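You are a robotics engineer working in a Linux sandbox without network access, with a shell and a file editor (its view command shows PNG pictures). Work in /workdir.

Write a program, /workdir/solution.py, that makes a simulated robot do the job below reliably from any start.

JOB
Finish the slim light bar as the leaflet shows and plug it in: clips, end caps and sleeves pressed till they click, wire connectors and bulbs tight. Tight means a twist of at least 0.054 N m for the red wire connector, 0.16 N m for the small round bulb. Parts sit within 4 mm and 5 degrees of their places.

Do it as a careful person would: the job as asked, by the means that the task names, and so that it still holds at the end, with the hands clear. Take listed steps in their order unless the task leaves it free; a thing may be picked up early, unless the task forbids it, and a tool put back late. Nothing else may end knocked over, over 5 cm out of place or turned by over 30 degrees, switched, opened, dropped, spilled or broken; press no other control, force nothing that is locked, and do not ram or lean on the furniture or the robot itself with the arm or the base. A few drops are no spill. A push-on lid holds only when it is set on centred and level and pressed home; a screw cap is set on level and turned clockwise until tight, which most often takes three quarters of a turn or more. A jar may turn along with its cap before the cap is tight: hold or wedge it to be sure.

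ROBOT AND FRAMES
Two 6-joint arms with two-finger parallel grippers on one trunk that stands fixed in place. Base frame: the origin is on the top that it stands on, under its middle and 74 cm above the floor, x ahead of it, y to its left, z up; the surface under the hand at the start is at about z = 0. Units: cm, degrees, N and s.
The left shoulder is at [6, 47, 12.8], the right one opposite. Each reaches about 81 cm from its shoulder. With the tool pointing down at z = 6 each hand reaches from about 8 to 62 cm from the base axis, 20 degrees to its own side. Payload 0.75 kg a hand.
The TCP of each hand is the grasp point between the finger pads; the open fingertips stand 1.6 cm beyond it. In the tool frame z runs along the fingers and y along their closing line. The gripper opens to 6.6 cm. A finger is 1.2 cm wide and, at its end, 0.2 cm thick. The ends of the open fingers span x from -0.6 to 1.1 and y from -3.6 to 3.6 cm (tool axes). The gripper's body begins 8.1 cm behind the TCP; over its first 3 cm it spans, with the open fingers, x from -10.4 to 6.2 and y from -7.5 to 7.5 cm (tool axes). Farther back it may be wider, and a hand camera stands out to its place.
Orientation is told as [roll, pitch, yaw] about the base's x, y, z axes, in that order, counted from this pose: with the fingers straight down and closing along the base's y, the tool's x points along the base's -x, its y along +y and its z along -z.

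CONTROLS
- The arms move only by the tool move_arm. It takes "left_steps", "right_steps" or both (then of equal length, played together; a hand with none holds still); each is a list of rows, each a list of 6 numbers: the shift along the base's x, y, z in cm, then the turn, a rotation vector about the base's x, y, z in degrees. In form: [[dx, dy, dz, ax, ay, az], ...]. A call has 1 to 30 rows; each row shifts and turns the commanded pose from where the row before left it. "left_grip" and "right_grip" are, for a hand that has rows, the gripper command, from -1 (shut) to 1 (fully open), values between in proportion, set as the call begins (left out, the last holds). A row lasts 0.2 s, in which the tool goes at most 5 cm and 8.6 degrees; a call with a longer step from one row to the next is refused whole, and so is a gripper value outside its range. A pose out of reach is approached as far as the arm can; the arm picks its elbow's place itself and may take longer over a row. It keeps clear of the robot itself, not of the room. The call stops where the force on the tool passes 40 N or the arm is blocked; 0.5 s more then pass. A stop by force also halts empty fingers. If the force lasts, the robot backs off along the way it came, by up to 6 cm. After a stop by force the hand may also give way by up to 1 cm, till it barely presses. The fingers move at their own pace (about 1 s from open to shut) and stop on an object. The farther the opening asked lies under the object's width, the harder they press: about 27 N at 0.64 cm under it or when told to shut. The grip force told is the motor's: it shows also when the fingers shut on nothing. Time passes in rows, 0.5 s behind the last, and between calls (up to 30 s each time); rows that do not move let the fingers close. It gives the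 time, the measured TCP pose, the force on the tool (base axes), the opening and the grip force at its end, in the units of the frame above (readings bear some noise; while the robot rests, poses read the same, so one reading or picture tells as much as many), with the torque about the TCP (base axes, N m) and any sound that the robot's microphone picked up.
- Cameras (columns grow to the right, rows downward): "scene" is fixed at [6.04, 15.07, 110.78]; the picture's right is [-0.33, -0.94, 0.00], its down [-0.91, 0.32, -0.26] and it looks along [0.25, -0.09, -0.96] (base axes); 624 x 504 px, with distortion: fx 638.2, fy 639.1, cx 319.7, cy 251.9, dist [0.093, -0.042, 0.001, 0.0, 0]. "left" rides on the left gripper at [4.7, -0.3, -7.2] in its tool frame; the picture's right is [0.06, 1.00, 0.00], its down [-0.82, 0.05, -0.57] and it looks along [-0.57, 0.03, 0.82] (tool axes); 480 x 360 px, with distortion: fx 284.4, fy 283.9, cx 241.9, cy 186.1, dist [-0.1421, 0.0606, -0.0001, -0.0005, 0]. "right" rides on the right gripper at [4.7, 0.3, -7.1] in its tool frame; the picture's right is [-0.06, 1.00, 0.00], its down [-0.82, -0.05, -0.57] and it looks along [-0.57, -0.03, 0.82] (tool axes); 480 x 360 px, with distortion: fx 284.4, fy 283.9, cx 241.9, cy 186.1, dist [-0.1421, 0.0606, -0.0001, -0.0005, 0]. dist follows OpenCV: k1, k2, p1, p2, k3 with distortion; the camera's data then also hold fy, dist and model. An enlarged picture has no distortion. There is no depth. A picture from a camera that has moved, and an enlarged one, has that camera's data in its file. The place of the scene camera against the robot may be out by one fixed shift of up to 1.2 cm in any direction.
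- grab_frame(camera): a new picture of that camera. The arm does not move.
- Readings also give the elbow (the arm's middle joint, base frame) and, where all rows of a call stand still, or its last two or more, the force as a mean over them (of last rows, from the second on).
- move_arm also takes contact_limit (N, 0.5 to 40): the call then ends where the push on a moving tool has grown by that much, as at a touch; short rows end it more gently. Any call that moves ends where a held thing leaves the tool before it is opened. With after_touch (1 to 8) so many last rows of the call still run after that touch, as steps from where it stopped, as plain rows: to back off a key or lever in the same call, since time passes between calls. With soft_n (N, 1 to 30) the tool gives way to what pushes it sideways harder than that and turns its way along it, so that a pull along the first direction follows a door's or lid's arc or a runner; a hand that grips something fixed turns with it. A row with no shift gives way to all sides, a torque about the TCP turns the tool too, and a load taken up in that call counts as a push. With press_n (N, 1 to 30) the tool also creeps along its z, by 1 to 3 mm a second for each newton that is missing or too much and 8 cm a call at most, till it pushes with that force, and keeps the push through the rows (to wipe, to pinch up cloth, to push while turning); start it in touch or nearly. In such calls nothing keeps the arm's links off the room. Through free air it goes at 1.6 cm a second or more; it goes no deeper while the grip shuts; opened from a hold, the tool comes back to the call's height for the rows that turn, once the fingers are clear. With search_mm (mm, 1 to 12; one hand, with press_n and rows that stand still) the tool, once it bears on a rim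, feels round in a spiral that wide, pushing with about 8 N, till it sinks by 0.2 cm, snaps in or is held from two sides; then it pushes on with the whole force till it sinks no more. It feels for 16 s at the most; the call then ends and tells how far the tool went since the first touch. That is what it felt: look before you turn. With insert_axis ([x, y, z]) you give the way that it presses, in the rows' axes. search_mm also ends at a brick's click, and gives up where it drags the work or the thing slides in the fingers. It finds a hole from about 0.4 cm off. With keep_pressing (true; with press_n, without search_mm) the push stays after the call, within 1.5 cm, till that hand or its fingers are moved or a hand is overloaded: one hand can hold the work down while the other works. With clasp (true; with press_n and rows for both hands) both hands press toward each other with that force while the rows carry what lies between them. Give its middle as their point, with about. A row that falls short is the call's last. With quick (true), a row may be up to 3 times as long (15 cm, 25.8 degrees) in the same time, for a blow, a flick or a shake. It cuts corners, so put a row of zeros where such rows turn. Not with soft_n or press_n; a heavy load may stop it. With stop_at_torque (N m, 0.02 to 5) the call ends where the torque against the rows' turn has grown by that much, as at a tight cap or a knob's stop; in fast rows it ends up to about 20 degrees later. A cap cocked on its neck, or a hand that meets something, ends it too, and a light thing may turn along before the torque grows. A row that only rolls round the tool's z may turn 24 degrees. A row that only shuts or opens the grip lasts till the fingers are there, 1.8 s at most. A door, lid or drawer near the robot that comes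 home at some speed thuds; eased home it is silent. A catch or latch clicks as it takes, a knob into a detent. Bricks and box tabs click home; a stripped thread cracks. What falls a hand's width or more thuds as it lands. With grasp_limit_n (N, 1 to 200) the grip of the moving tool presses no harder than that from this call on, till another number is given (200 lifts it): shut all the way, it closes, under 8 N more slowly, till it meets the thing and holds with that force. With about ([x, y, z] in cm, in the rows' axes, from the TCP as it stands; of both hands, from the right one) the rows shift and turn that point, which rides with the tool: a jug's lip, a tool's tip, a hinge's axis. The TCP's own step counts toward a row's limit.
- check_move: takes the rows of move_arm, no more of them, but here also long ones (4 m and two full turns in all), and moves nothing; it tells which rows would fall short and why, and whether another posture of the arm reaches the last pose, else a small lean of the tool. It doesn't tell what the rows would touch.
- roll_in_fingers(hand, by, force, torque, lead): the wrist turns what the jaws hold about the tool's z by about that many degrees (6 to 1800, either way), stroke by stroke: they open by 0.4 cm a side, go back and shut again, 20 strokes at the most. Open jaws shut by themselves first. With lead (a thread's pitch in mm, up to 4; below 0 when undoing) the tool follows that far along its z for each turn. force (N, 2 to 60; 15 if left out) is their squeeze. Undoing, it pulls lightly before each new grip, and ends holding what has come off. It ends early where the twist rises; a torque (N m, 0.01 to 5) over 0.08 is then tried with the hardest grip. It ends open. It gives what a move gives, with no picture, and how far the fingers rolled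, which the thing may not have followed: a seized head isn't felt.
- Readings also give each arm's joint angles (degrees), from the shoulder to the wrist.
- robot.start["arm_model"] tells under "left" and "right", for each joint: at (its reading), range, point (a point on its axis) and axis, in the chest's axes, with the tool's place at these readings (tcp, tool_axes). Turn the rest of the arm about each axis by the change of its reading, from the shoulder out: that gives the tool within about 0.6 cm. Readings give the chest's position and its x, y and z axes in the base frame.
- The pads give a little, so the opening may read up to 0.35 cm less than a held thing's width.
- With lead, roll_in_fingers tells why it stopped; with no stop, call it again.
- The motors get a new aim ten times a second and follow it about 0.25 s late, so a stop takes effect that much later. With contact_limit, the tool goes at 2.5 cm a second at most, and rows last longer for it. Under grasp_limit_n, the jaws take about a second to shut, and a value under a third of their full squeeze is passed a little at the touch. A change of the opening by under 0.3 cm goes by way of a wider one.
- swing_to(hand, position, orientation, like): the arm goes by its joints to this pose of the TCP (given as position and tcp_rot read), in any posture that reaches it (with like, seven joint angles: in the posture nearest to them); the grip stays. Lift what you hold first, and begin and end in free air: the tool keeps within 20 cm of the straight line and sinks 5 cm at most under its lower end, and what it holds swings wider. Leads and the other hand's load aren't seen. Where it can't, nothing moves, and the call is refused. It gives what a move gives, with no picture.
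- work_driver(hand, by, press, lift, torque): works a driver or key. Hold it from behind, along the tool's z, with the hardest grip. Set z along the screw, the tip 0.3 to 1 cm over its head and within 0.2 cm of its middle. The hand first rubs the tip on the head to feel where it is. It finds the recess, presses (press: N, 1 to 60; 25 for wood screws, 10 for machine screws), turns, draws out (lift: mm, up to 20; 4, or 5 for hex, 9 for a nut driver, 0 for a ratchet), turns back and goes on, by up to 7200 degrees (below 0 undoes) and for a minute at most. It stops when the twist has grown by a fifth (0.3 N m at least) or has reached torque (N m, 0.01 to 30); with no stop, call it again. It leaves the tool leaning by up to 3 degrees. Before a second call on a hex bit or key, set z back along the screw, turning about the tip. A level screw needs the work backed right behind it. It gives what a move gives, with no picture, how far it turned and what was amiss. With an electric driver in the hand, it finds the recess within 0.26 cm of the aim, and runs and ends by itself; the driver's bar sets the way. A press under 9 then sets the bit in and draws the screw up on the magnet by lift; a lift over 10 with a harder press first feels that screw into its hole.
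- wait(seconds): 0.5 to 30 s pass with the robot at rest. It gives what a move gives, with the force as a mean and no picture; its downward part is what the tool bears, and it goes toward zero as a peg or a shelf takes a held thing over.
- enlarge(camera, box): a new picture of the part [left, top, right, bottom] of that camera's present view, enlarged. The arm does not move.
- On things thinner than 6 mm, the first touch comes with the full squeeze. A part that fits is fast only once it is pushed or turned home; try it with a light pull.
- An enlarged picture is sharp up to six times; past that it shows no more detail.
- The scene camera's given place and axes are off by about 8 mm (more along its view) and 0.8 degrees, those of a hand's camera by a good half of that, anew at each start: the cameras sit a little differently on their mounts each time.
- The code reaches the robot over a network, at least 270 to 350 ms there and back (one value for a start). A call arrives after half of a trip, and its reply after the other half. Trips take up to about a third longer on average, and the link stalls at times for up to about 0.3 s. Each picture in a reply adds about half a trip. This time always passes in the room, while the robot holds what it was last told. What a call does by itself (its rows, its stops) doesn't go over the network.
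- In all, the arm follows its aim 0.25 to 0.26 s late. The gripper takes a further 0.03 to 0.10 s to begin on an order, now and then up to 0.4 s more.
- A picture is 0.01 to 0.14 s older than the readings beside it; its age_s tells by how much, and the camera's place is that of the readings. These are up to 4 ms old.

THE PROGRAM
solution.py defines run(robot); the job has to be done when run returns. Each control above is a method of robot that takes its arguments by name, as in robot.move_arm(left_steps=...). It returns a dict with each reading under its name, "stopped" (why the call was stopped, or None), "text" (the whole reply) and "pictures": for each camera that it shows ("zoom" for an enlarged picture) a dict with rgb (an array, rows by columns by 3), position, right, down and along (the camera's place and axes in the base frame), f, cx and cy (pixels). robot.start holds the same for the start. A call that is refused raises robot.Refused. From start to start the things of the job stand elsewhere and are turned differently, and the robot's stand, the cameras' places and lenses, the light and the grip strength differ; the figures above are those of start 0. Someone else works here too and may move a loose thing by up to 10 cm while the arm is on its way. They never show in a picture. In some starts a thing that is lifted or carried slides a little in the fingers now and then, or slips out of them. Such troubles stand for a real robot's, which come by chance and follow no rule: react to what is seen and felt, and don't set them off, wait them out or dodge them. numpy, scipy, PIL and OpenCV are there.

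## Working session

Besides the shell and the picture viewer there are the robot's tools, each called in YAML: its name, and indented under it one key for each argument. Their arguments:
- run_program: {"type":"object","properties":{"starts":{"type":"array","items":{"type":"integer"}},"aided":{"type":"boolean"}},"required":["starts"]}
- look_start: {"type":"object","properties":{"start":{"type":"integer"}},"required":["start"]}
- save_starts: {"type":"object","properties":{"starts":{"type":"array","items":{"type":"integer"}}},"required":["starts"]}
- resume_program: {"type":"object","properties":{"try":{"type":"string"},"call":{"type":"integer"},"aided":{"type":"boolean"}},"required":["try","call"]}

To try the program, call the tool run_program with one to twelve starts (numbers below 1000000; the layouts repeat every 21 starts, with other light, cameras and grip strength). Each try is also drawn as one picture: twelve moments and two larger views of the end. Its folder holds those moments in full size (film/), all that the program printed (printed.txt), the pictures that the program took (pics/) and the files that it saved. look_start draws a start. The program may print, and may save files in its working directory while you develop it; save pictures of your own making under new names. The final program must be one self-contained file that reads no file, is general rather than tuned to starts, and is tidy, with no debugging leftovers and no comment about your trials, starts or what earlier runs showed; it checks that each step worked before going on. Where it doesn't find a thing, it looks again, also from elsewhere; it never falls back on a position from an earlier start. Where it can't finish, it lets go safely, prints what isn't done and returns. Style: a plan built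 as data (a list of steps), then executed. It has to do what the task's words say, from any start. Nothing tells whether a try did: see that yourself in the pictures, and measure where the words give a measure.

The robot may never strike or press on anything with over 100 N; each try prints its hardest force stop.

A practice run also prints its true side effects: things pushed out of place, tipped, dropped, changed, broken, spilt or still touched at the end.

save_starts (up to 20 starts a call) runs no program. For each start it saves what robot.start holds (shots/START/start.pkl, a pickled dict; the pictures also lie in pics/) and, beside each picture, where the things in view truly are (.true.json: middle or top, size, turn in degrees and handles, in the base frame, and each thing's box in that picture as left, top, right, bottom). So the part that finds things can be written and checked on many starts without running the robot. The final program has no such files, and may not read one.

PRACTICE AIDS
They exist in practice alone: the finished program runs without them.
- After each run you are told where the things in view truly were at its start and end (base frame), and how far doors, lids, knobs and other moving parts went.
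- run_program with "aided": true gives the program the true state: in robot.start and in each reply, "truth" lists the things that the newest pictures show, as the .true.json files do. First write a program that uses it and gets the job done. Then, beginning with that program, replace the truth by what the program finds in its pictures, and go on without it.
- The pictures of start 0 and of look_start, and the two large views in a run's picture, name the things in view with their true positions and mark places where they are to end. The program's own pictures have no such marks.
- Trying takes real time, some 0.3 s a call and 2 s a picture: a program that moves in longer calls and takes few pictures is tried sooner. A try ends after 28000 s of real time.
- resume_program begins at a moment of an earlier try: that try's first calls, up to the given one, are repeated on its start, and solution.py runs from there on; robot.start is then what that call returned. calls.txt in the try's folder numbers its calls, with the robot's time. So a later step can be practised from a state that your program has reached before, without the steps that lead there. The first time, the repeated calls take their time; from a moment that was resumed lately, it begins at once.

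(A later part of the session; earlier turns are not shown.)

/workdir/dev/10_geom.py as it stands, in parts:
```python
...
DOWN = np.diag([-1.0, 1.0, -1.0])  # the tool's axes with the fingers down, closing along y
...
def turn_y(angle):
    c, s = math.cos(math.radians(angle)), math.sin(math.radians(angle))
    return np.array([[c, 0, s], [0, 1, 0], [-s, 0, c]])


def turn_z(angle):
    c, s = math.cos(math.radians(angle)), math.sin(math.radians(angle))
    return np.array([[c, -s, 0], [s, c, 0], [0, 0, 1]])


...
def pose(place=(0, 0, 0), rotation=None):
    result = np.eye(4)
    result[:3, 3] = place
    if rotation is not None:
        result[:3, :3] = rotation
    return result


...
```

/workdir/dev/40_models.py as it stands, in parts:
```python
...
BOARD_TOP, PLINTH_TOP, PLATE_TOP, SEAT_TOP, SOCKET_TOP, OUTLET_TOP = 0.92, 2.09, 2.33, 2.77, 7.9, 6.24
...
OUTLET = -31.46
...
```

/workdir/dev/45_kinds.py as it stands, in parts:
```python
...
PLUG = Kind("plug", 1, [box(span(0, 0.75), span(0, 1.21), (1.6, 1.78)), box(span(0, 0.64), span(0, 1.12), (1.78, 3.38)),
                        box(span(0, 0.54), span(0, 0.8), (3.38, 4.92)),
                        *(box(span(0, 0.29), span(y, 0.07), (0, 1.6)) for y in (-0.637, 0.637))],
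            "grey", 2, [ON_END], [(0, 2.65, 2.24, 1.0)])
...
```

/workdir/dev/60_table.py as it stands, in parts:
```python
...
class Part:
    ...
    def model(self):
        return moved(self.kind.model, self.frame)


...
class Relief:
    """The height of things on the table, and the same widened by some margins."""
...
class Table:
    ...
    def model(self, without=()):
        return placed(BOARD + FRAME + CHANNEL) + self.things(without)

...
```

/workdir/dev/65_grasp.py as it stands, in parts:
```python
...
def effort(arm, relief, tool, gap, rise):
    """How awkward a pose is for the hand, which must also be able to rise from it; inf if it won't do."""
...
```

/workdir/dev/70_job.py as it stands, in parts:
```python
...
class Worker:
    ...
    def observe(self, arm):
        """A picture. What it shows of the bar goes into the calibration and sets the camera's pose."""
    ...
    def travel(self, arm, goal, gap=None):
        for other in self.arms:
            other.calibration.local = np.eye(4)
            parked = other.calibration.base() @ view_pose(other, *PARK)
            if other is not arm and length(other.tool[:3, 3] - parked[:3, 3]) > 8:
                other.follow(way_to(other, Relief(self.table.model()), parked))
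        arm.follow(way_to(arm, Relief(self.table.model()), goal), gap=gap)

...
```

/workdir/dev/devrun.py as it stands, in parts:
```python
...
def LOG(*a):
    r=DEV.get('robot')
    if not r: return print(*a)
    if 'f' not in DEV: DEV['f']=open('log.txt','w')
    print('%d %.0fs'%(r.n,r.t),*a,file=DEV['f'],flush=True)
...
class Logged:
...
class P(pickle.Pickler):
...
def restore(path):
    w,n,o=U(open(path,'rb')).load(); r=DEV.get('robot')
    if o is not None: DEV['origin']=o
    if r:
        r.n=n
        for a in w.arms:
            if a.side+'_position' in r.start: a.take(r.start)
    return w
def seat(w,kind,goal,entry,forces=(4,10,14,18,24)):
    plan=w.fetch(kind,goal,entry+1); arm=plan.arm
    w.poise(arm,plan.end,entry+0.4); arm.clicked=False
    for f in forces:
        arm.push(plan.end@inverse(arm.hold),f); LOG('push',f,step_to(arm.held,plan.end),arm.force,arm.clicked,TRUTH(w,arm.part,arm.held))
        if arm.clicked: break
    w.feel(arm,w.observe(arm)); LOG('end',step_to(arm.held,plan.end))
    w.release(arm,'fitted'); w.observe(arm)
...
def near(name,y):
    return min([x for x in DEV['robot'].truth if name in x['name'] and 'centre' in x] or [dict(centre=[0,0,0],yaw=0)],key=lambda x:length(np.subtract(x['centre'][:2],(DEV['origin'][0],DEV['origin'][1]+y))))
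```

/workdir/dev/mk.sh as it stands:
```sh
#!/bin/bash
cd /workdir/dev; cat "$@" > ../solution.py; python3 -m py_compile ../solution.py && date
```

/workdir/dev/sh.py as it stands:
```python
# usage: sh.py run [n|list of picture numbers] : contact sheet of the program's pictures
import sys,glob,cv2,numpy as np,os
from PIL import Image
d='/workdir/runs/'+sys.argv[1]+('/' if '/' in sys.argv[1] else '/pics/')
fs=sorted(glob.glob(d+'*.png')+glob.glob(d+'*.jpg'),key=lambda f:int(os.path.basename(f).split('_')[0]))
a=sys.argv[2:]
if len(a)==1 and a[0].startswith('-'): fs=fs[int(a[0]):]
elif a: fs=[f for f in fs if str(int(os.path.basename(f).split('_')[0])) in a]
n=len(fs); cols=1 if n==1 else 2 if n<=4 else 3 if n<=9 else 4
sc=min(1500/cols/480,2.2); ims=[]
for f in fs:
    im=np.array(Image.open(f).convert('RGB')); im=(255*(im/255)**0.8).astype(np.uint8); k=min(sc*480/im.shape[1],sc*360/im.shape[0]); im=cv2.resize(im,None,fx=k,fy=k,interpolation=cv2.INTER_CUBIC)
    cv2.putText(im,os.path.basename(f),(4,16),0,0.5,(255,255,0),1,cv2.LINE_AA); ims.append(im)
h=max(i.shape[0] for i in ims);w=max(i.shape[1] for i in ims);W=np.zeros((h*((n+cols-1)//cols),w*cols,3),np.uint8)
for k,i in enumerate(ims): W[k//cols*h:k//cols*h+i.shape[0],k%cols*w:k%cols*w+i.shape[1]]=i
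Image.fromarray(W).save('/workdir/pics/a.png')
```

resume_program:
  try: "021_start0"
  call: 113
  aided: true

```text
start 0: the program ran to its end; ended at 432 s after 81 calls; force stops 0; side effects: none; picture: runs/028_start0/film.png
truly, at the start (base frame, cm): brass cover middle [22.2, 0.8, 2.2], turned 91.0 degrees; yellow cord clip middle [18.5, 34.2, 1.0], turned 158.0 degrees; red wire connector middle [15.9, 13.4, 1.2], turned -175.0 degrees; black end cap middle [42.7, 33.4, 2.7], turned 101.0 degrees; yellow cord clip middle [30.3, 26.0, 1.9], turned -90.0 degrees; red wire connector middle [29.8, 23.0, 2.1], turned 94.0 degrees; brass sleeve middle [48.2, -7.4, 2.0], turned -109.0 degrees; small round bulb middle [43.3, 40.5, 4.0], turned -109.0 degrees; brass sleeve middle [45.8, -15.2, 2.0], turned -90.0 degrees; small round bulb middle [48.0, 23.2, 4.9], turned -160.0 degrees; brass sleeve middle [45.8, -23.5, 2.0], turned -90.0 degrees; small round bulb middle [46.7, 14.3, 4.9], turned 106.0 degrees; brass sleeve middle [45.8, -31.8, 2.0], turned -90.0 degrees; small round bulb middle [49.2, 5.2, 4.9], turned -11.0 degrees; light bar plug middle [23.6, -32.9, 1.7], turned 180.0 degrees; light bar kit board middle [36.3, -3.5, 1.2], turned -90.0 degrees
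truly, at the end (base frame, cm): brass cover middle [35.7, -1.6, 3.9], turned 90.0 degrees; red wire connector middle [15.9, 13.4, 1.2], turned -175.0 degrees; black end cap middle [35.8, 22.7, 4.1], turned 90.0 degrees; red wire connector middle [29.8, 23.0, 2.1], turned 94.0 degrees; black end cap middle [35.8, -25.6, 4.1], turned 91.0 degrees; brass sleeve middle [48.2, -7.4, 2.0], turned -109.0 degrees; small round bulb middle [43.3, 40.5, 4.0], turned -109.0 degrees; brass sleeve middle [45.8, -15.2, 2.0], turned -90.0 degrees; small round bulb middle [48.0, 23.2, 4.9], turned -160.0 degrees; brass sleeve middle [35.8, -18.7, 6.9], turned -75.0 degrees; small round bulb middle [46.7, 14.3, 4.9], turned 106.0 degrees; brass sleeve middle [45.8, -31.8, 2.0], turned -90.0 degrees; small round bulb middle [49.2, 5.2, 4.9], turned -11.0 degrees; light bar plug middle [23.6, -32.9, 1.7], turned 180.0 degrees; slim light bar middle [35.8, -5.9, 4.4], turned -90.0 degrees; light bar kit board middle [36.3, -3.5, 1.2], turned -90.0 degrees
checkpoint caps call 154 t 346.1
checkpoint cover call 175 t 392.9
checkpoint sleeve call 194 t 431.2
```

```bash
cd /workdir/runs/028_start0; grep -v "follow" log.txt | cut -c1-200
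```

```text
113 0s route end cap [ 6.84 35.12  2.72] [(np.float64(0.9878306062828586), ('left', array([   0.  ,    0.  ,    2.7 ,  127.28, -127.28,   -0.  ])))]
116 269s    bar 0.79/335/0.8 [ 0.   -0.05 -0.03  0.02 -0.01 -0.02]
116 269s    sight 0.58 [ 0.3  -0.23 -0.16 -3.22 -6.4  -0.07] true-est [-0.04 -0.1   0.19] yaw 101.0/-168.6 tilt 0.0/5.6
118 272s    bar 0.76/264/0.7 [ 0.02 -0.05 -0.01  0.01 -0.03  0.04]
118 272s    sight 0.62 [-0.18 -0.3  -0.08 -3.17  5.23 -0.22] true-est [-0.02  0.1   0.26] yaw 101.0/-168.7 tilt 0.0/1.1
121 281s    gripped 5.75 26.7 [-0.01 -0.01  0.11 -0.17  0.17 -0.01]
124 286s    bar 0.81/453/0.6 [ 0.02 -0.02 -0.    0.06 -0.04 -0.06]
124 286s    feel 0.79/174/1.7 [-0.04 -0.01 -0.12 -0.36 -1.52  0.84] true-est [0.01 0.05 0.08] yaw 90.0/179.4 tilt 1.0/1.6
126 289s    bar 0.82/431/0.4 [-0.    0.01 -0.01 -0.04 -0.01 -0.05]
126 289s    feel 0.78/173/0.2 [ 0.01  0.01 -0.01 -0.14  0.01 -0.06] true-est [-0.06 -0.01  0.05] yaw 90.0/179.9 tilt 1.0/0.6
128 292s    bar 0.80/386/0.4 [-0.01  0.02 -0.    0.04  0.01  0.06]
128 292s    feel 0.78/171/0.1 [ 0.01  0.    0.   -0.02  0.17 -0.04] true-est [-0.03  0.04  0.13] yaw 90.0/179.9 tilt 1.0/0.3
129 296s push 4 [-0.06  0.02 -0.04 -0.16  0.03  0.07] [ 1.7 -2.6 -1. ] False true-est [-0.04  0.02  0.11] yaw 90.0/-179.9 tilt 1.0/0.2
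130 298s       >> move_arm {'heard': 'snap'}
130 298s push 10 [ 0.01 -0.01 -0.13 -0.16  0.13 -0.03] [ 2.  -2.4 -4.7] True true-est [-0.01  0.05  0.1 ] yaw 90.0/180.0 tilt 0.0/0.2
131 298s    bar 0.75/266/0.5 [ 0.01 -0.01  0.01 -0.09  0.   -0.02]
131 298s    feel 0.69/153/0.2 [-0.01 -0.   -0.    0.08 -0.42 -0.05] true-est [-0.01  0.07  0.09] yaw 90.0/-180.0 tilt 0.0/0.7
131 298s end [ 0.01 -0.04 -0.12 -0.67  0.22  0.  ]
134 303s    bar 0.81/468/0.7 [ 0.01 -0.01  0.01  0.1  -0.06  0.03]
134 303s route end cap [ 14.68 -36.07   2.64] [(np.float64(0.9565351999781879), ('right', array([   0.  ,    0.  ,    2.7 ,  127.28, -127.28,   -0.  ])))]
137 313s    bar 0.74/100/1.3 [-0.04  0.03 -0.1  -0.07  0.05 -0.01]
137 313s    sight 0.70 [-0.17  0.   -0.14 -0.86  2.02  0.56] true-est [ 0.02 -0.06  0.26] yaw 65.0/-24.9 tilt 0.0/0.9
139 317s    bar 0.89/55/0.6 [-0.03  0.04 -0.    0.03  0.03  0.03]
139 317s    sight 0.71 [ 0.    0.02  0.02 -0.03 -0.48 -0.19] true-est [ 0.03 -0.07  0.24] yaw 65.0/-25.1 tilt 0.0/0.4
142 325s    gripped 5.73 26.8 [-0.08 -0.   -0.11 -0.04  0.09 -0.02]
145 331s    bar 0.80/337/0.3 [ 0.    0.01  0.   -0.02 -0.02  0.03]
145 331s    feel 0.66/146/0.6 [-0.01  0.   -0.02 -0.15 -0.82  0.19] true-est [0.05 0.03 0.14] yaw 90.0/-0.3 tilt 0.0/0.9
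147 334s    bar 0.75/285/0.6 [ 0.01 -0.01 -0.02  0.04  0.05 -0.05]
147 334s    feel 0.69/153/0.1 [-0.   -0.   -0.01  0.01 -0.13  0.04] true-est [-0.04  0.    0.09] yaw 90.0/0.1 tilt 1.0/0.2
149 337s    bar 0.79/270/0.4 [ 0.01 -0.01  0.02  0.03  0.01 -0.  ]
149 337s    feel 0.70/154/0.4 [0.02 0.   0.01 0.04 0.57 0.21] true-est [ 0.01 -0.02  0.12] yaw 90.0/-0.4 tilt 1.0/0.5
150 341s       >> move_arm {'heard': 'snap'}
150 341s push 4 [-0.   -0.   -0.13  0.18  0.13  0.28] [-4.5 -2.  -4.4] True true-est [0.   0.06 0.1 ] yaw 91.0/0.3 tilt 0.0/0.2
151 341s    bar 0.71/157/0.7 [ 0.01  0.01 -0.   -0.09  0.07  0.02]
151 341s    feel 0.68/150/0.7 [ 0.05 -0.01  0.02  0.38  1.11  0.14] true-est [-0.01  0.06  0.12] yaw 91.0/0.2 tilt 0.0/1.0
151 341s end [ 0.01 -0.04 -0.14 -1.02 -0.19  0.17]
154 346s    bar 0.81/369/0.9 [-0.03 -0.   -0.    0.08 -0.11  0.03]
154 346s route cover [-13.62   2.31   2.25] [(np.float64(1.2022927570491073), ('right', array([   0.  ,    0.  ,    2.6 ,  127.28, -127.28,   -0.  ])))]
156 351s    bar 0.83/225/0.7 [ 0.02 -0.    0.03  0.12 -0.01 -0.03]
156 351s    sight 0.88 [ 0.05  0.04 -0.07  0.16 -0.32  0.06] true-est [-0.02 -0.04  0.01] yaw 91.0/1.0 tilt 9.0/9.2
158 355s    bar 0.83/102/0.6 [-0.03 -0.01 -0.01 -0.06  0.07  0.04]
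158 355s    sight 0.85 [-0.04 -0.04  0.05 -0.29  0.09 -0.05] true-est [ 0.02 -0.   -0.04] yaw 91.0/1.0 tilt 9.0/9.1
161 363s    gripped 5.77 26.9 [-0.02 -0.01 -0.03  0.01 -0.08 -0.  ]
164 369s    bar 0.92/169/0.8 [-0.02 -0.03  0.05 -0.03  0.1   0.01]
164 369s    feel 0.86/188/0.7 [-0.03 -0.03  0.03  0.61 -0.25 -0.05] true-est [-0.04 -0.01 -0.05] yaw 90.0/-0.0 tilt 0.0/0.5
166 372s    bar 0.93/205/0.5 [ 0.03  0.01  0.01 -0.03 -0.04 -0.02]
166 372s    feel 0.88/191/0.2 [ 0.   -0.01  0.    0.17  0.02 -0.  ] true-est [ 0.01 -0.   -0.  ] yaw 90.0/-0.1 tilt 1.0/0.1
168 375s    bar 0.92/202/0.4 [-0.03  0.01 -0.    0.02  0.04  0.05]
168 375s    feel 0.87/189/0.0 [-0.   -0.    0.    0.01 -0.   -0.01] true-est [-0.02 -0.01 -0.03] yaw 90.0/-0.2 tilt 1.0/0.1
169 383s push 3 [ 0.07 -0.09 -0.13 -0.09  0.22  0.09] [ -8.1 -10.8  -6.4] False true-est [ 0.03 -0.02 -0.1 ] yaw 90.0/0.1 tilt 1.0/0.2
170 385s push 10 [ 0.03 -0.1  -0.21 -0.2   0.03  0.09] [ -5.4 -10.5  -6.5] False true-est [-0.03 -0.01 -0.02] yaw 90.0/0.1 tilt 0.0/0.2
171 388s push 16 [-0.14 -0.11 -0.33 -0.29  0.43  0.18] [ 0.5  0.2 -4.3] False true-est [0.02 0.   0.2 ] yaw 90.0/0.2 tilt 0.0/0.5
172 388s    bar 0.83/195/1.9 [ 0.05  0.02 -0.07  0.23 -0.16 -0.15]
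172 388s    feel 0.69/151/2.3 [ 0.03 -0.01 -0.25  0.7  -0.07  0.08] true-est [-0.02  0.    0.01] yaw 90.0/-0.1 tilt 0.0/0.4
172 388s end [-0.06 -0.1  -0.14  0.   -0.44 -0.05]
175 393s    bar 0.84/348/1.6 [ 0.02 -0.01  0.02 -0.1   0.16  0.22]
175 393s route sleeve [  9.94 -21.99   2.01] [(np.float64(0.013422730497523962), ('right', array([  0.,   0.,   2.,   0., 180.,   0.])))]
177 399s    bar 0.76/55/1.1 [ 0.05 -0.01 -0.06 -0.09 -0.03  0.01]
177 399s    sight 0.81 [ 0.06 -0.02 -0.01  0.05 -0.01  0.  ] true-est [-0.01  0.01  0.  ] yaw -90.0/30.0 tilt 0.0/0.1
179 402s    bar 0.79/44/0.5 [ 0.    0.    0.04  0.03 -0.04 -0.01]
179 402s    sight 0.75 [ 0.03  0.   -0.05 -0.08  0.19  0.  ] true-est [-0.04  0.01  0.05] yaw -90.0/30.0 tilt 0.0/0.1
182 410s    gripped 4.85 26.8 [ 0.06  0.01  0.04  0.15 -0.05 -0.07]
185 415s    bar 0.88/202/1.1 [ 0.01  0.02 -0.04  0.05 -0.17  0.06]
185 415s    feel 0.77/85/0.5 [-0.02  0.01 -0.04  0.03  0.04  0.01] true-est [ 0.   -0.05  0.1 ] yaw -75.0/45.0 tilt 0.0/0.2
187 418s    bar 0.85/245/0.6 [-0.01  0.03 -0.03 -0.01 -0.01 -0.04]
187 418s    feel 0.82/90/0.2 [ 0.01  0.01 -0.01 -0.05  0.08  0.  ] true-est [-0.01 -0.03  0.06] yaw -75.0/45.0 tilt 0.0/0.3
189 422s    bar 0.80/270/0.3 [ 0.   -0.   -0.    0.04  0.01 -0.  ]
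189 422s    feel 0.81/89/0.1 [-0.    0.    0.    0.01 -0.07  0.  ] true-est [-0.06 -0.01  0.06] yaw -75.0/45.0 tilt 0.0/0.1
190 426s       >> move_arm {'heard': 'snap'}
190 426s push 4 [ 0.02  0.05 -0.24  0.06  0.1  -0.03] [ 1.3  0.4 -6.2] True true-est [-0.03 -0.    0.12] yaw -75.0/45.0 tilt 0.0/0.1
191 426s    bar 0.78/278/1.3 [-0.03 -0.03  0.04 -0.13 -0.18  0.04]
191 426s    feel 0.81/89/0.2 [0.   0.   0.02 0.05 0.12 0.  ] true-est [-0.    0.03  0.1 ] yaw -75.0/45.0 tilt 0.0/0.2
191 426s end [ 0.    0.02 -0.22 -0.21 -0.03  0.01]
194 431s    bar 0.85/336/0.3 [ 0.02 -0.    0.01 -0.01 -0.01 -0.03]
```

```bash
cd /workdir/dev; python3 sh.py 028_start0/ov 116 118 137 128 168 172 175 189 194; ls ../runs/028_start0/ov | wc -l
```

```text
52
```

View /workdir/pics/a.png

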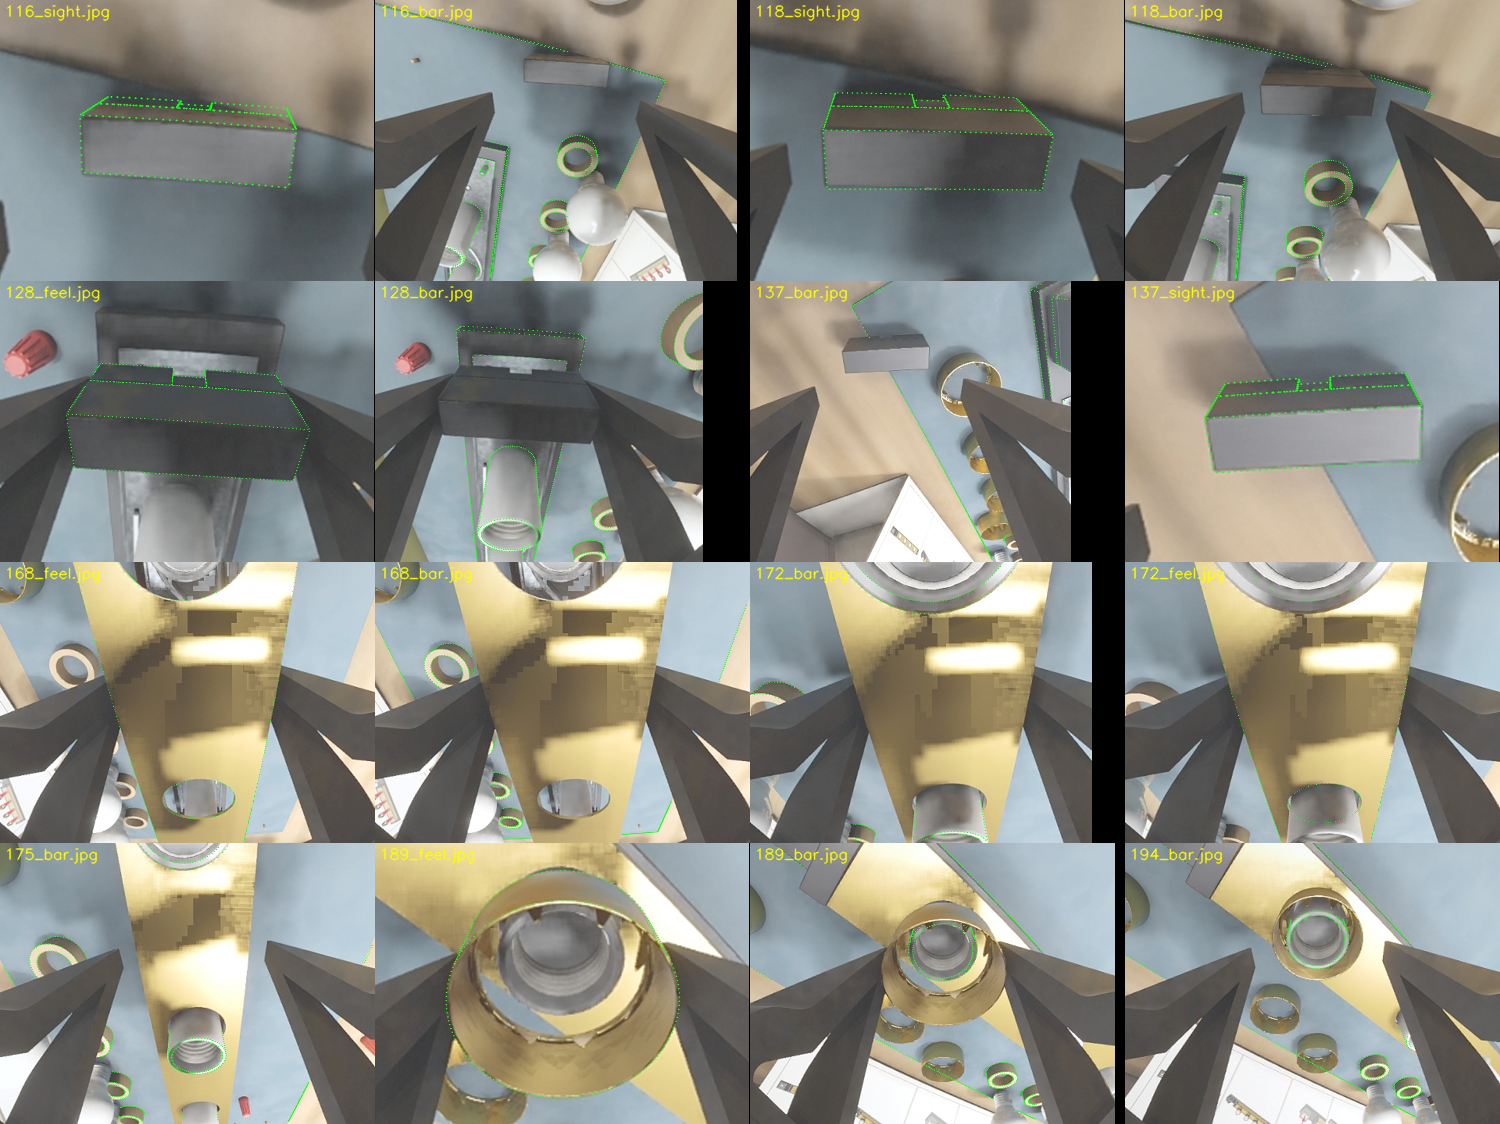

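```bash
cd /workdir/dev; cat > e14.py <<'EOF'
def run(robot):
    robot=Logged(robot); w=restore('/workdir/runs/028_start0/cp_sleeve.pkl')
    seat(w,PLUG,pose((0,OUTLET,OUTLET_TOP-1.6)),1.6,(3,8,14,20))
    LOG(near('plug',OUTLET))
EOF
./mk.sh [0-9]*.py devrun.py e14.py
```

```text
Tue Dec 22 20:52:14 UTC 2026
```

resume_program:
  try: "028_start0"
  call: 194
  aided: true

```text
start 0: the program ran to its end; ended at 487 s after 24 calls; force stops 0; side effects: none; picture: runs/029_start0/film.png
truly, at the start (base frame, cm): brass cover middle [22.2, 0.8, 2.2], turned 91.0 degrees; yellow cord clip middle [18.5, 34.2, 1.0], turned 158.0 degrees; red wire connector middle [15.9, 13.4, 1.2], turned -175.0 degrees; black end cap middle [42.7, 33.4, 2.7], turned 101.0 degrees; yellow cord clip middle [30.3, 26.0, 1.9], turned -90.0 degrees; red wire connector middle [29.8, 23.0, 2.1], turned 94.0 degrees; brass sleeve middle [48.2, -7.4, 2.0], turned -109.0 degrees; small round bulb middle [43.3, 40.5, 4.0], turned -109.0 degrees; brass sleeve middle [45.8, -15.2, 2.0], turned -90.0 degrees; small round bulb middle [48.0, 23.2, 4.9], turned -160.0 degrees; brass sleeve middle [45.8, -23.5, 2.0], turned -90.0 degrees; small round bulb middle [46.7, 14.3, 4.9], turned 106.0 degrees; brass sleeve middle [45.8, -31.8, 2.0], turned -90.0 degrees; small round bulb middle [49.2, 5.2, 4.9], turned -11.0 degrees; light bar plug middle [23.6, -32.9, 1.7], turned 180.0 degrees; light bar kit board middle [36.3, -3.5, 1.2], turned -90.0 degrees
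truly, at the end (base frame, cm): brass cover middle [35.7, -1.6, 3.9], turned 90.0 degrees; red wire connector middle [15.9, 13.4, 1.2], turned -175.0 degrees; black end cap middle [35.8, 22.7, 4.1], turned 90.0 degrees; yellow cord clip middle [35.8, -22.7, 3.3], turned -90.0 degrees; red wire connector middle [29.8, 23.0, 2.1], turned 94.0 degrees; black end cap middle [35.8, -25.6, 4.1], turned 91.0 degrees; brass sleeve middle [48.2, -7.4, 2.0], turned -109.0 degrees; small round bulb middle [43.3, 40.5, 4.0], turned -109.0 degrees; brass sleeve middle [45.8, -15.2, 2.0], turned -90.0 degrees; small round bulb middle [48.0, 23.2, 4.9], turned -160.0 degrees; brass sleeve middle [35.8, -18.7, 6.9], turned -75.0 degrees; small round bulb middle [46.7, 14.3, 4.9], turned 106.0 degrees; brass sleeve middle [45.8, -31.8, 2.0], turned -90.0 degrees; small round bulb middle [49.2, 5.2, 4.9], turned -11.0 degrees; light bar plug middle [36.6, -39.5, 2.3], turned -88.0 degrees; light bar cord middle [37.7, -33.9, 4.3]
```

```bash
cd /workdir/runs/029_start0; cat log.txt | cut -c1-220; cd ../../dev; python3 sh.py 029_start0/ov
```

```text
194 0s route plug [-12.21 -31.89   1.67] [(np.float64(11.096932982802482), ('right', array([ -1.  ,   0.  ,   3.49,   0.  , 130.  ,   0.  ])))]
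196 441s    follow [ 0.04  0.16  0.17  0.42  0.2  -0.65] [-0.9  2.  -2.4]
197 441s    bar 0.55/98/0.7 [-0.02  0.03  0.05  0.07  0.02  0.02]
197 441s    sight 0.65 [-0.03  0.02  0.01  0.04  0.    1.1 ] true-est [-0.01 -0.04  0.02] yaw 180.0/-0.8 tilt 90.0/90.0
198 444s    follow [-0.07  0.18  0.09  0.2   0.57 -0.21] [-1.8 -0.7 -1.9]
199 444s    bar 0.77/73/0.7 [-0.06  0.01 -0.02 -0.02  0.07 -0.01]
199 444s    sight 0.59 [-0.04  0.02  0.02 -0.    0.07  0.54] true-est [ 0.   -0.06  0.  ] yaw 180.0/-163.7 tilt 90.0/90.0
200 447s    follow [-0.02 -0.01 -0.03  0.31  0.28 -0.13] [ 2.6  1.1 -3.3]
201 450s    follow [ 0.08  0.02  0.07  0.11  0.09 -0.26] [-0.7  1.8 -3.7]
202 451s    gripped 2.2 27.1 [ 0.09  0.01  0.07  0.1   0.01 -0.22]
203 454s    follow [-0.11  0.02  0.08  0.13 -0.01 -0.12] [-2.5  2.3 -4.8]
205 463s    follow [ 0.12 -0.18  0.04 -0.72 -0.92  0.56] [ 0.1 -2.   1.7]
206 463s    bar 0.35/88/1.4 [-0.03  0.04  0.01  0.04 -0.24 -0.01]
206 463s    feel 0.71/122/1.0 [-0.04  0.04  0.1  -0.23 -0.2   0.56] true-est [0.07 0.03 0.08] yaw -90.0/0.4 tilt 0.0/1.1
207 466s    follow [ 0.15 -0.07  0.07 -0.76 -0.9   0.61] [ 0.2 -1.5 -0.4]
208 466s    bar 0.33/106/1.3 [-0.02 -0.02  0.    0.11 -0.2   0.04]
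208 466s    feel 0.72/124/0.7 [ 0.01  0.01  0.01 -0.12  0.78  0.32] true-est [-0.    0.04  0.13] yaw -90.0/0.5 tilt 1.0/0.5
209 469s    follow [ 0.17  0.04  0.11 -0.61 -0.58  0.74] [-0.1 -2.6 -2.3]
210 469s    bar 0.37/127/1.7 [ 0.02 -0.08 -0.01  0.18 -0.17  0.04]
210 469s    feel 0.69/119/0.4 [ 0.03  0.01 -0.03 -0.16  0.69  0.18] true-est [0.03 0.01 0.09] yaw -90.0/0.7 tilt 1.0/0.4
211 473s push 3 [ 0.26  0.05  0.37 -0.17 -0.99  0.28] [ 2.1 -3.1  2.4] False true-est [-0.02  0.1   0.13] yaw -90.0/0.3 tilt 2.0/1.0
212 476s push 8 [ 0.27  0.1   0.35 -0.22 -0.9   0.6 ] [0.8 0.  1.9] False true-est [-0.03  0.05  0.15] yaw -90.0/0.6 tilt 3.0/0.9
213 479s push 14 [ 0.18  0.18  0.28 -0.22 -0.8   0.8 ] [3.9 3.2 1.1] False true-est [0.05 0.07 0.32] yaw -89.0/0.8 tilt 7.0/0.8
214 482s push 20 [ 0.15 -0.01  0.08 -0.06 -0.49  0.14] [ 2.1 -1.2 -0.3] False true-est [-0.03  0.07  0.62] yaw -90.0/0.1 tilt 15.0/0.5
215 482s    bar 0.41/120/1.2 [ 0.04  0.02  0.1  -0.01 -0.05  0.06]
215 482s    feel 0.45/75/1.2 [-0.08 -0.    0.06  0.23 -1.   -0.68] true-est [-0.08  0.05  0.59] yaw -90.0/0.4 tilt 15.0/1.7
215 482s end [ 0.25 -0.02  0.11 -0.73 -1.49  0.4 ]
217 487s    follow [ 0.18  0.06  0.14 -0.45 -0.61  0.62] [ 2.8  0.9 -0.9]
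218 487s    bar 0.30/79/1.1 [ 0.05 -0.    0.07 -0.01 -0.13 -0.01]
218 487s {'name': 'light bar plug', 'centre': [36.6, -39.5, 2.3], 'size': [2.3, 1.5, 5.0], 'yaw': -88.0, 'tilt': 70, 'foot_top_z': [0.4, 4.2]}
```

View /workdir/pics/a.png

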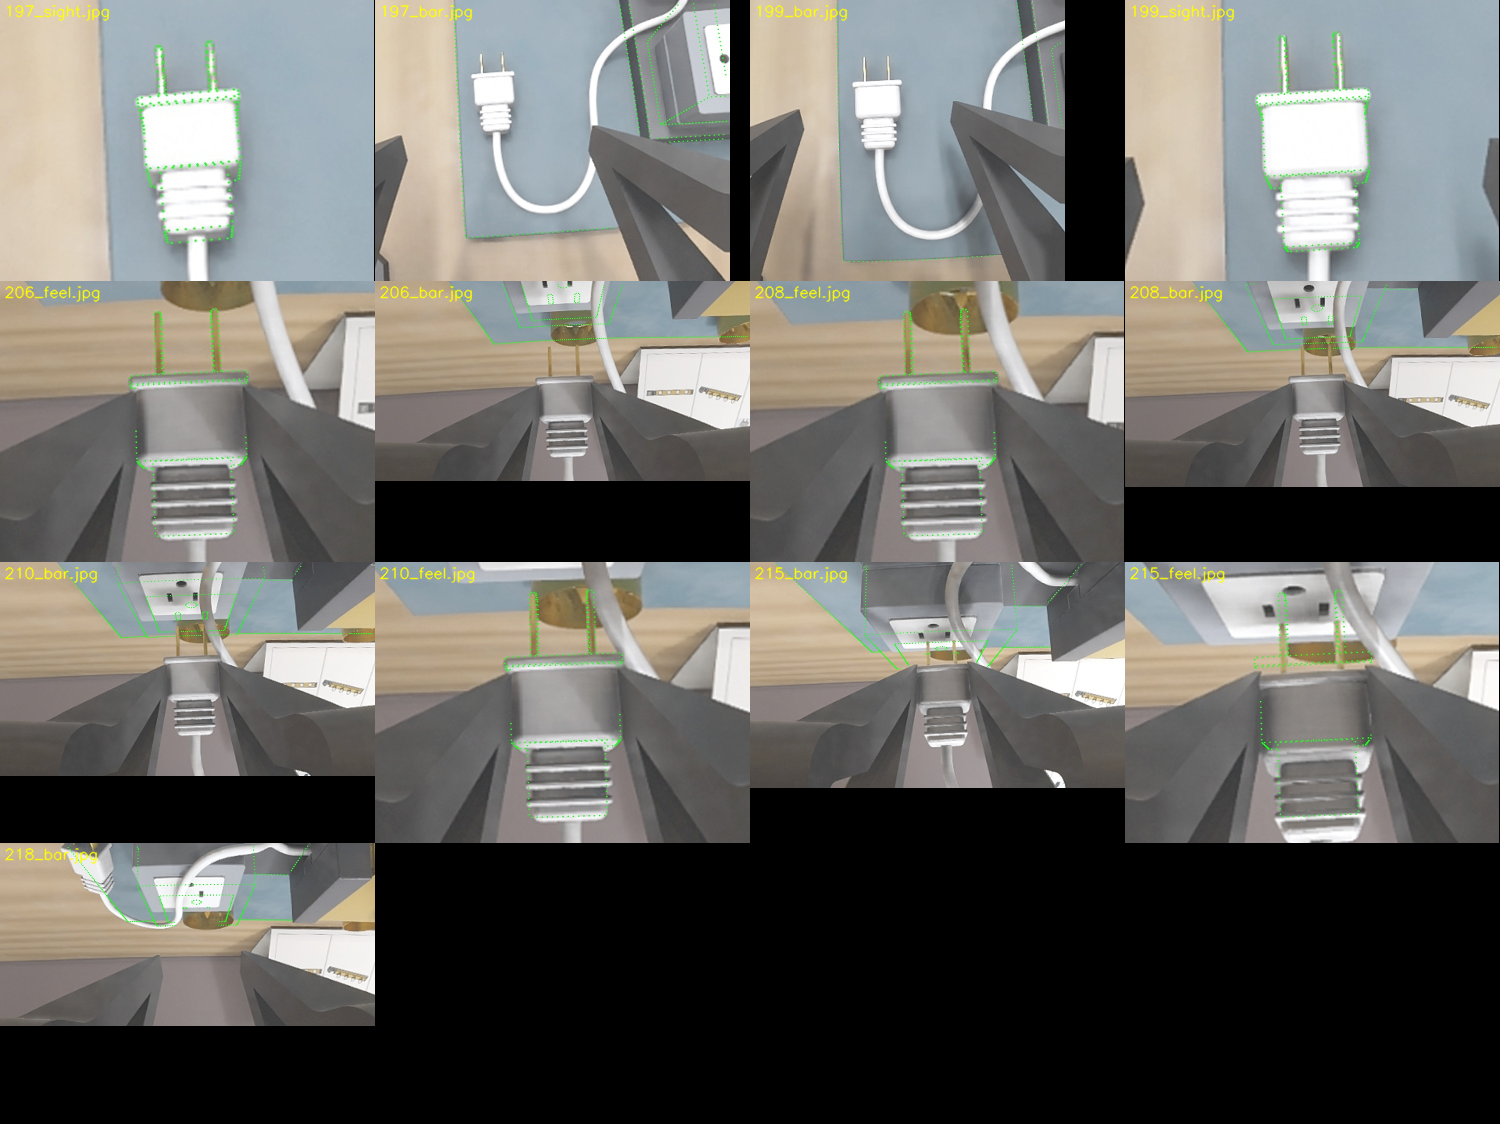

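```bash
cd /workdir/dev; cat > e15.py <<'EOF'
def run(robot):
    robot=Logged(robot); w=restore('/workdir/runs/028_start0/cp_sleeve.pkl'); arm=w.arms[1]; pics=[]
    relief=Relief(w.table.model())
    for yaw,lean,d in ((0,0,10),(90,0,8),(-90,0,8),(0,-20,8),(0,-35,7),(0,20,8),(90,-25,8),(45,-25,8),(-45,-25,8),(180,-20,8),(135,-20,9),(0,-45,6)):
        T=pose((0,OUTLET,5),turn_z(yaw)@turn_y(lean)@DOWN)@pose((1.0,0,-d)); e=effort(arm,relief,T,6.6,2); LOG(yaw,lean,e)
        if e<30:
            w.travel(arm,T,6.6); p=w.observe(arm); p.fields={}; pics.append(p)
    with open('pics.pkl','wb') as f: P(f).dump(pics)
EOF
./mk.sh [0-9]*.py devrun.py e15.py
```

```text
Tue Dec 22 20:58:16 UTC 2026
```

resume_program:
  try: "028_start0"
  call: 194

```text
start 0: the program ran to its end; ended at 521 s after 28 calls; force stops 0; side effects: none; picture: runs/030_start0/film.png
truly, at the start (base frame, cm): brass cover middle [22.2, 0.8, 2.2], turned 91.0 degrees; yellow cord clip middle [18.5, 34.2, 1.0], turned 158.0 degrees; red wire connector middle [15.9, 13.4, 1.2], turned -175.0 degrees; black end cap middle [42.7, 33.4, 2.7], turned 101.0 degrees; yellow cord clip middle [30.3, 26.0, 1.9], turned -90.0 degrees; red wire connector middle [29.8, 23.0, 2.1], turned 94.0 degrees; brass sleeve middle [48.2, -7.4, 2.0], turned -109.0 degrees; small round bulb middle [43.3, 40.5, 4.0], turned -109.0 degrees; brass sleeve middle [45.8, -15.2, 2.0], turned -90.0 degrees; small round bulb middle [48.0, 23.2, 4.9], turned -160.0 degrees; brass sleeve middle [45.8, -23.5, 2.0], turned -90.0 degrees; small round bulb middle [46.7, 14.3, 4.9], turned 106.0 degrees; brass sleeve middle [45.8, -31.8, 2.0], turned -90.0 degrees; small round bulb middle [49.2, 5.2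, 4.9], turned -11.0 degrees; light bar plug middle [23.6, -32.9, 1.7], turned 180.0 degrees; light bar kit board middle [36.3, -3.5, 1.2], turned -90.0 degrees
truly, at the end (base frame, cm): brass cover middle [35.7, -1.6, 3.9], turned 90.0 degrees; red wire connector middle [15.9, 13.4, 1.2], turned -175.0 degrees; black end cap middle [35.8, 22.7, 4.1], turned 90.0 degrees; yellow cord clip middle [35.8, -22.7, 3.3], turned -90.0 degrees; red wire connector middle [29.8, 23.0, 2.1], turned 94.0 degrees; black end cap middle [35.8, -25.6, 4.1], turned 91.0 degrees; brass sleeve middle [48.2, -7.4, 2.0], turned -109.0 degrees; small round bulb middle [43.3, 40.5, 4.0], turned -109.0 degrees; brass sleeve middle [45.8, -15.2, 2.0], turned -90.0 degrees; small round bulb middle [48.0, 23.2, 4.9], turned -160.0 degrees; brass sleeve middle [35.8, -18.7, 6.9], turned -75.0 degrees; small round bulb middle [46.7, 14.3, 4.9], turned 106.0 degrees; brass sleeve middle [45.8, -31.8, 2.0], turned -90.0 degrees; small round bulb middle [49.2, 5.2, 4.9], turned -11.0 degrees; light bar plug middle [23.6, -32.9, 1.7], turned 180.0 degrees; light bar cord middle [29.2, -34.4, 1.6]
```

```bash
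cd /workdir/runs/030_start0; grep -v follow log.txt | cut -c1-120; cd ../../dev; python3 sh.py 030_start0/ov
```

```text
194 0s 0 0 0.12021953938885038
196 436s    bar 0.48/189/1.6 [-0.06  0.01 -0.05  0.06 -0.12 -0.15]
196 436s 90 0 0.2801316043501475
198 442s    bar 0.54/308/0.9 [ 0.    0.01  0.03 -0.07  0.09 -0.08]
198 442s -90 0 0.5136961393755486
201 453s    bar 0.36/121/0.8 [-0.03 -0.03  0.02  0.06  0.07 -0.01]
201 453s 0 -20 0.44668365760470924
203 459s    bar 0.46/183/1.4 [-0.01  0.07  0.09 -0.02 -0.03  0.01]
203 459s 0 -35 1.089851675537035
205 463s    bar 0.39/158/0.8 [-0.02  0.02  0.06 -0.02 -0.06  0.04]
205 463s 0 20 0.3417249165532615
207 468s    bar 0.36/110/1.4 [-0.04  0.08  0.07 -0.03  0.03  0.  ]
207 468s 90 -25 0.8100084069730339
209 475s    bar 0.63/623/2.1 [-0.01  0.06  0.12 -0.13  0.1  -0.01]
209 475s 45 -25 0.5647876451783166
211 480s    bar 0.54/287/1.3 [-0.06  0.07 -0.01 -0.09 -0.01 -0.04]
211 480s -45 -25 0.845298003823098
214 489s    bar 0.36/138/0.8 [-0.02 -0.02  0.05 -0.02 -0.1   0.03]
214 489s 180 -20 0.9419326902335057
217 503s    bar 0.43/180/1.2 [ 0.    0.06 -0.04 -0.06  0.12 -0.03]
217 503s 135 -20 0.7993723452818763
219 507s    bar 0.54/256/1.0 [0.05 0.04 0.04 0.03 0.07 0.01]
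219 507s 0 -45 1.9241153321792837
222 520s    bar 0.41/169/1.0 [-0.    0.01  0.06  0.07 -0.04  0.11]
```

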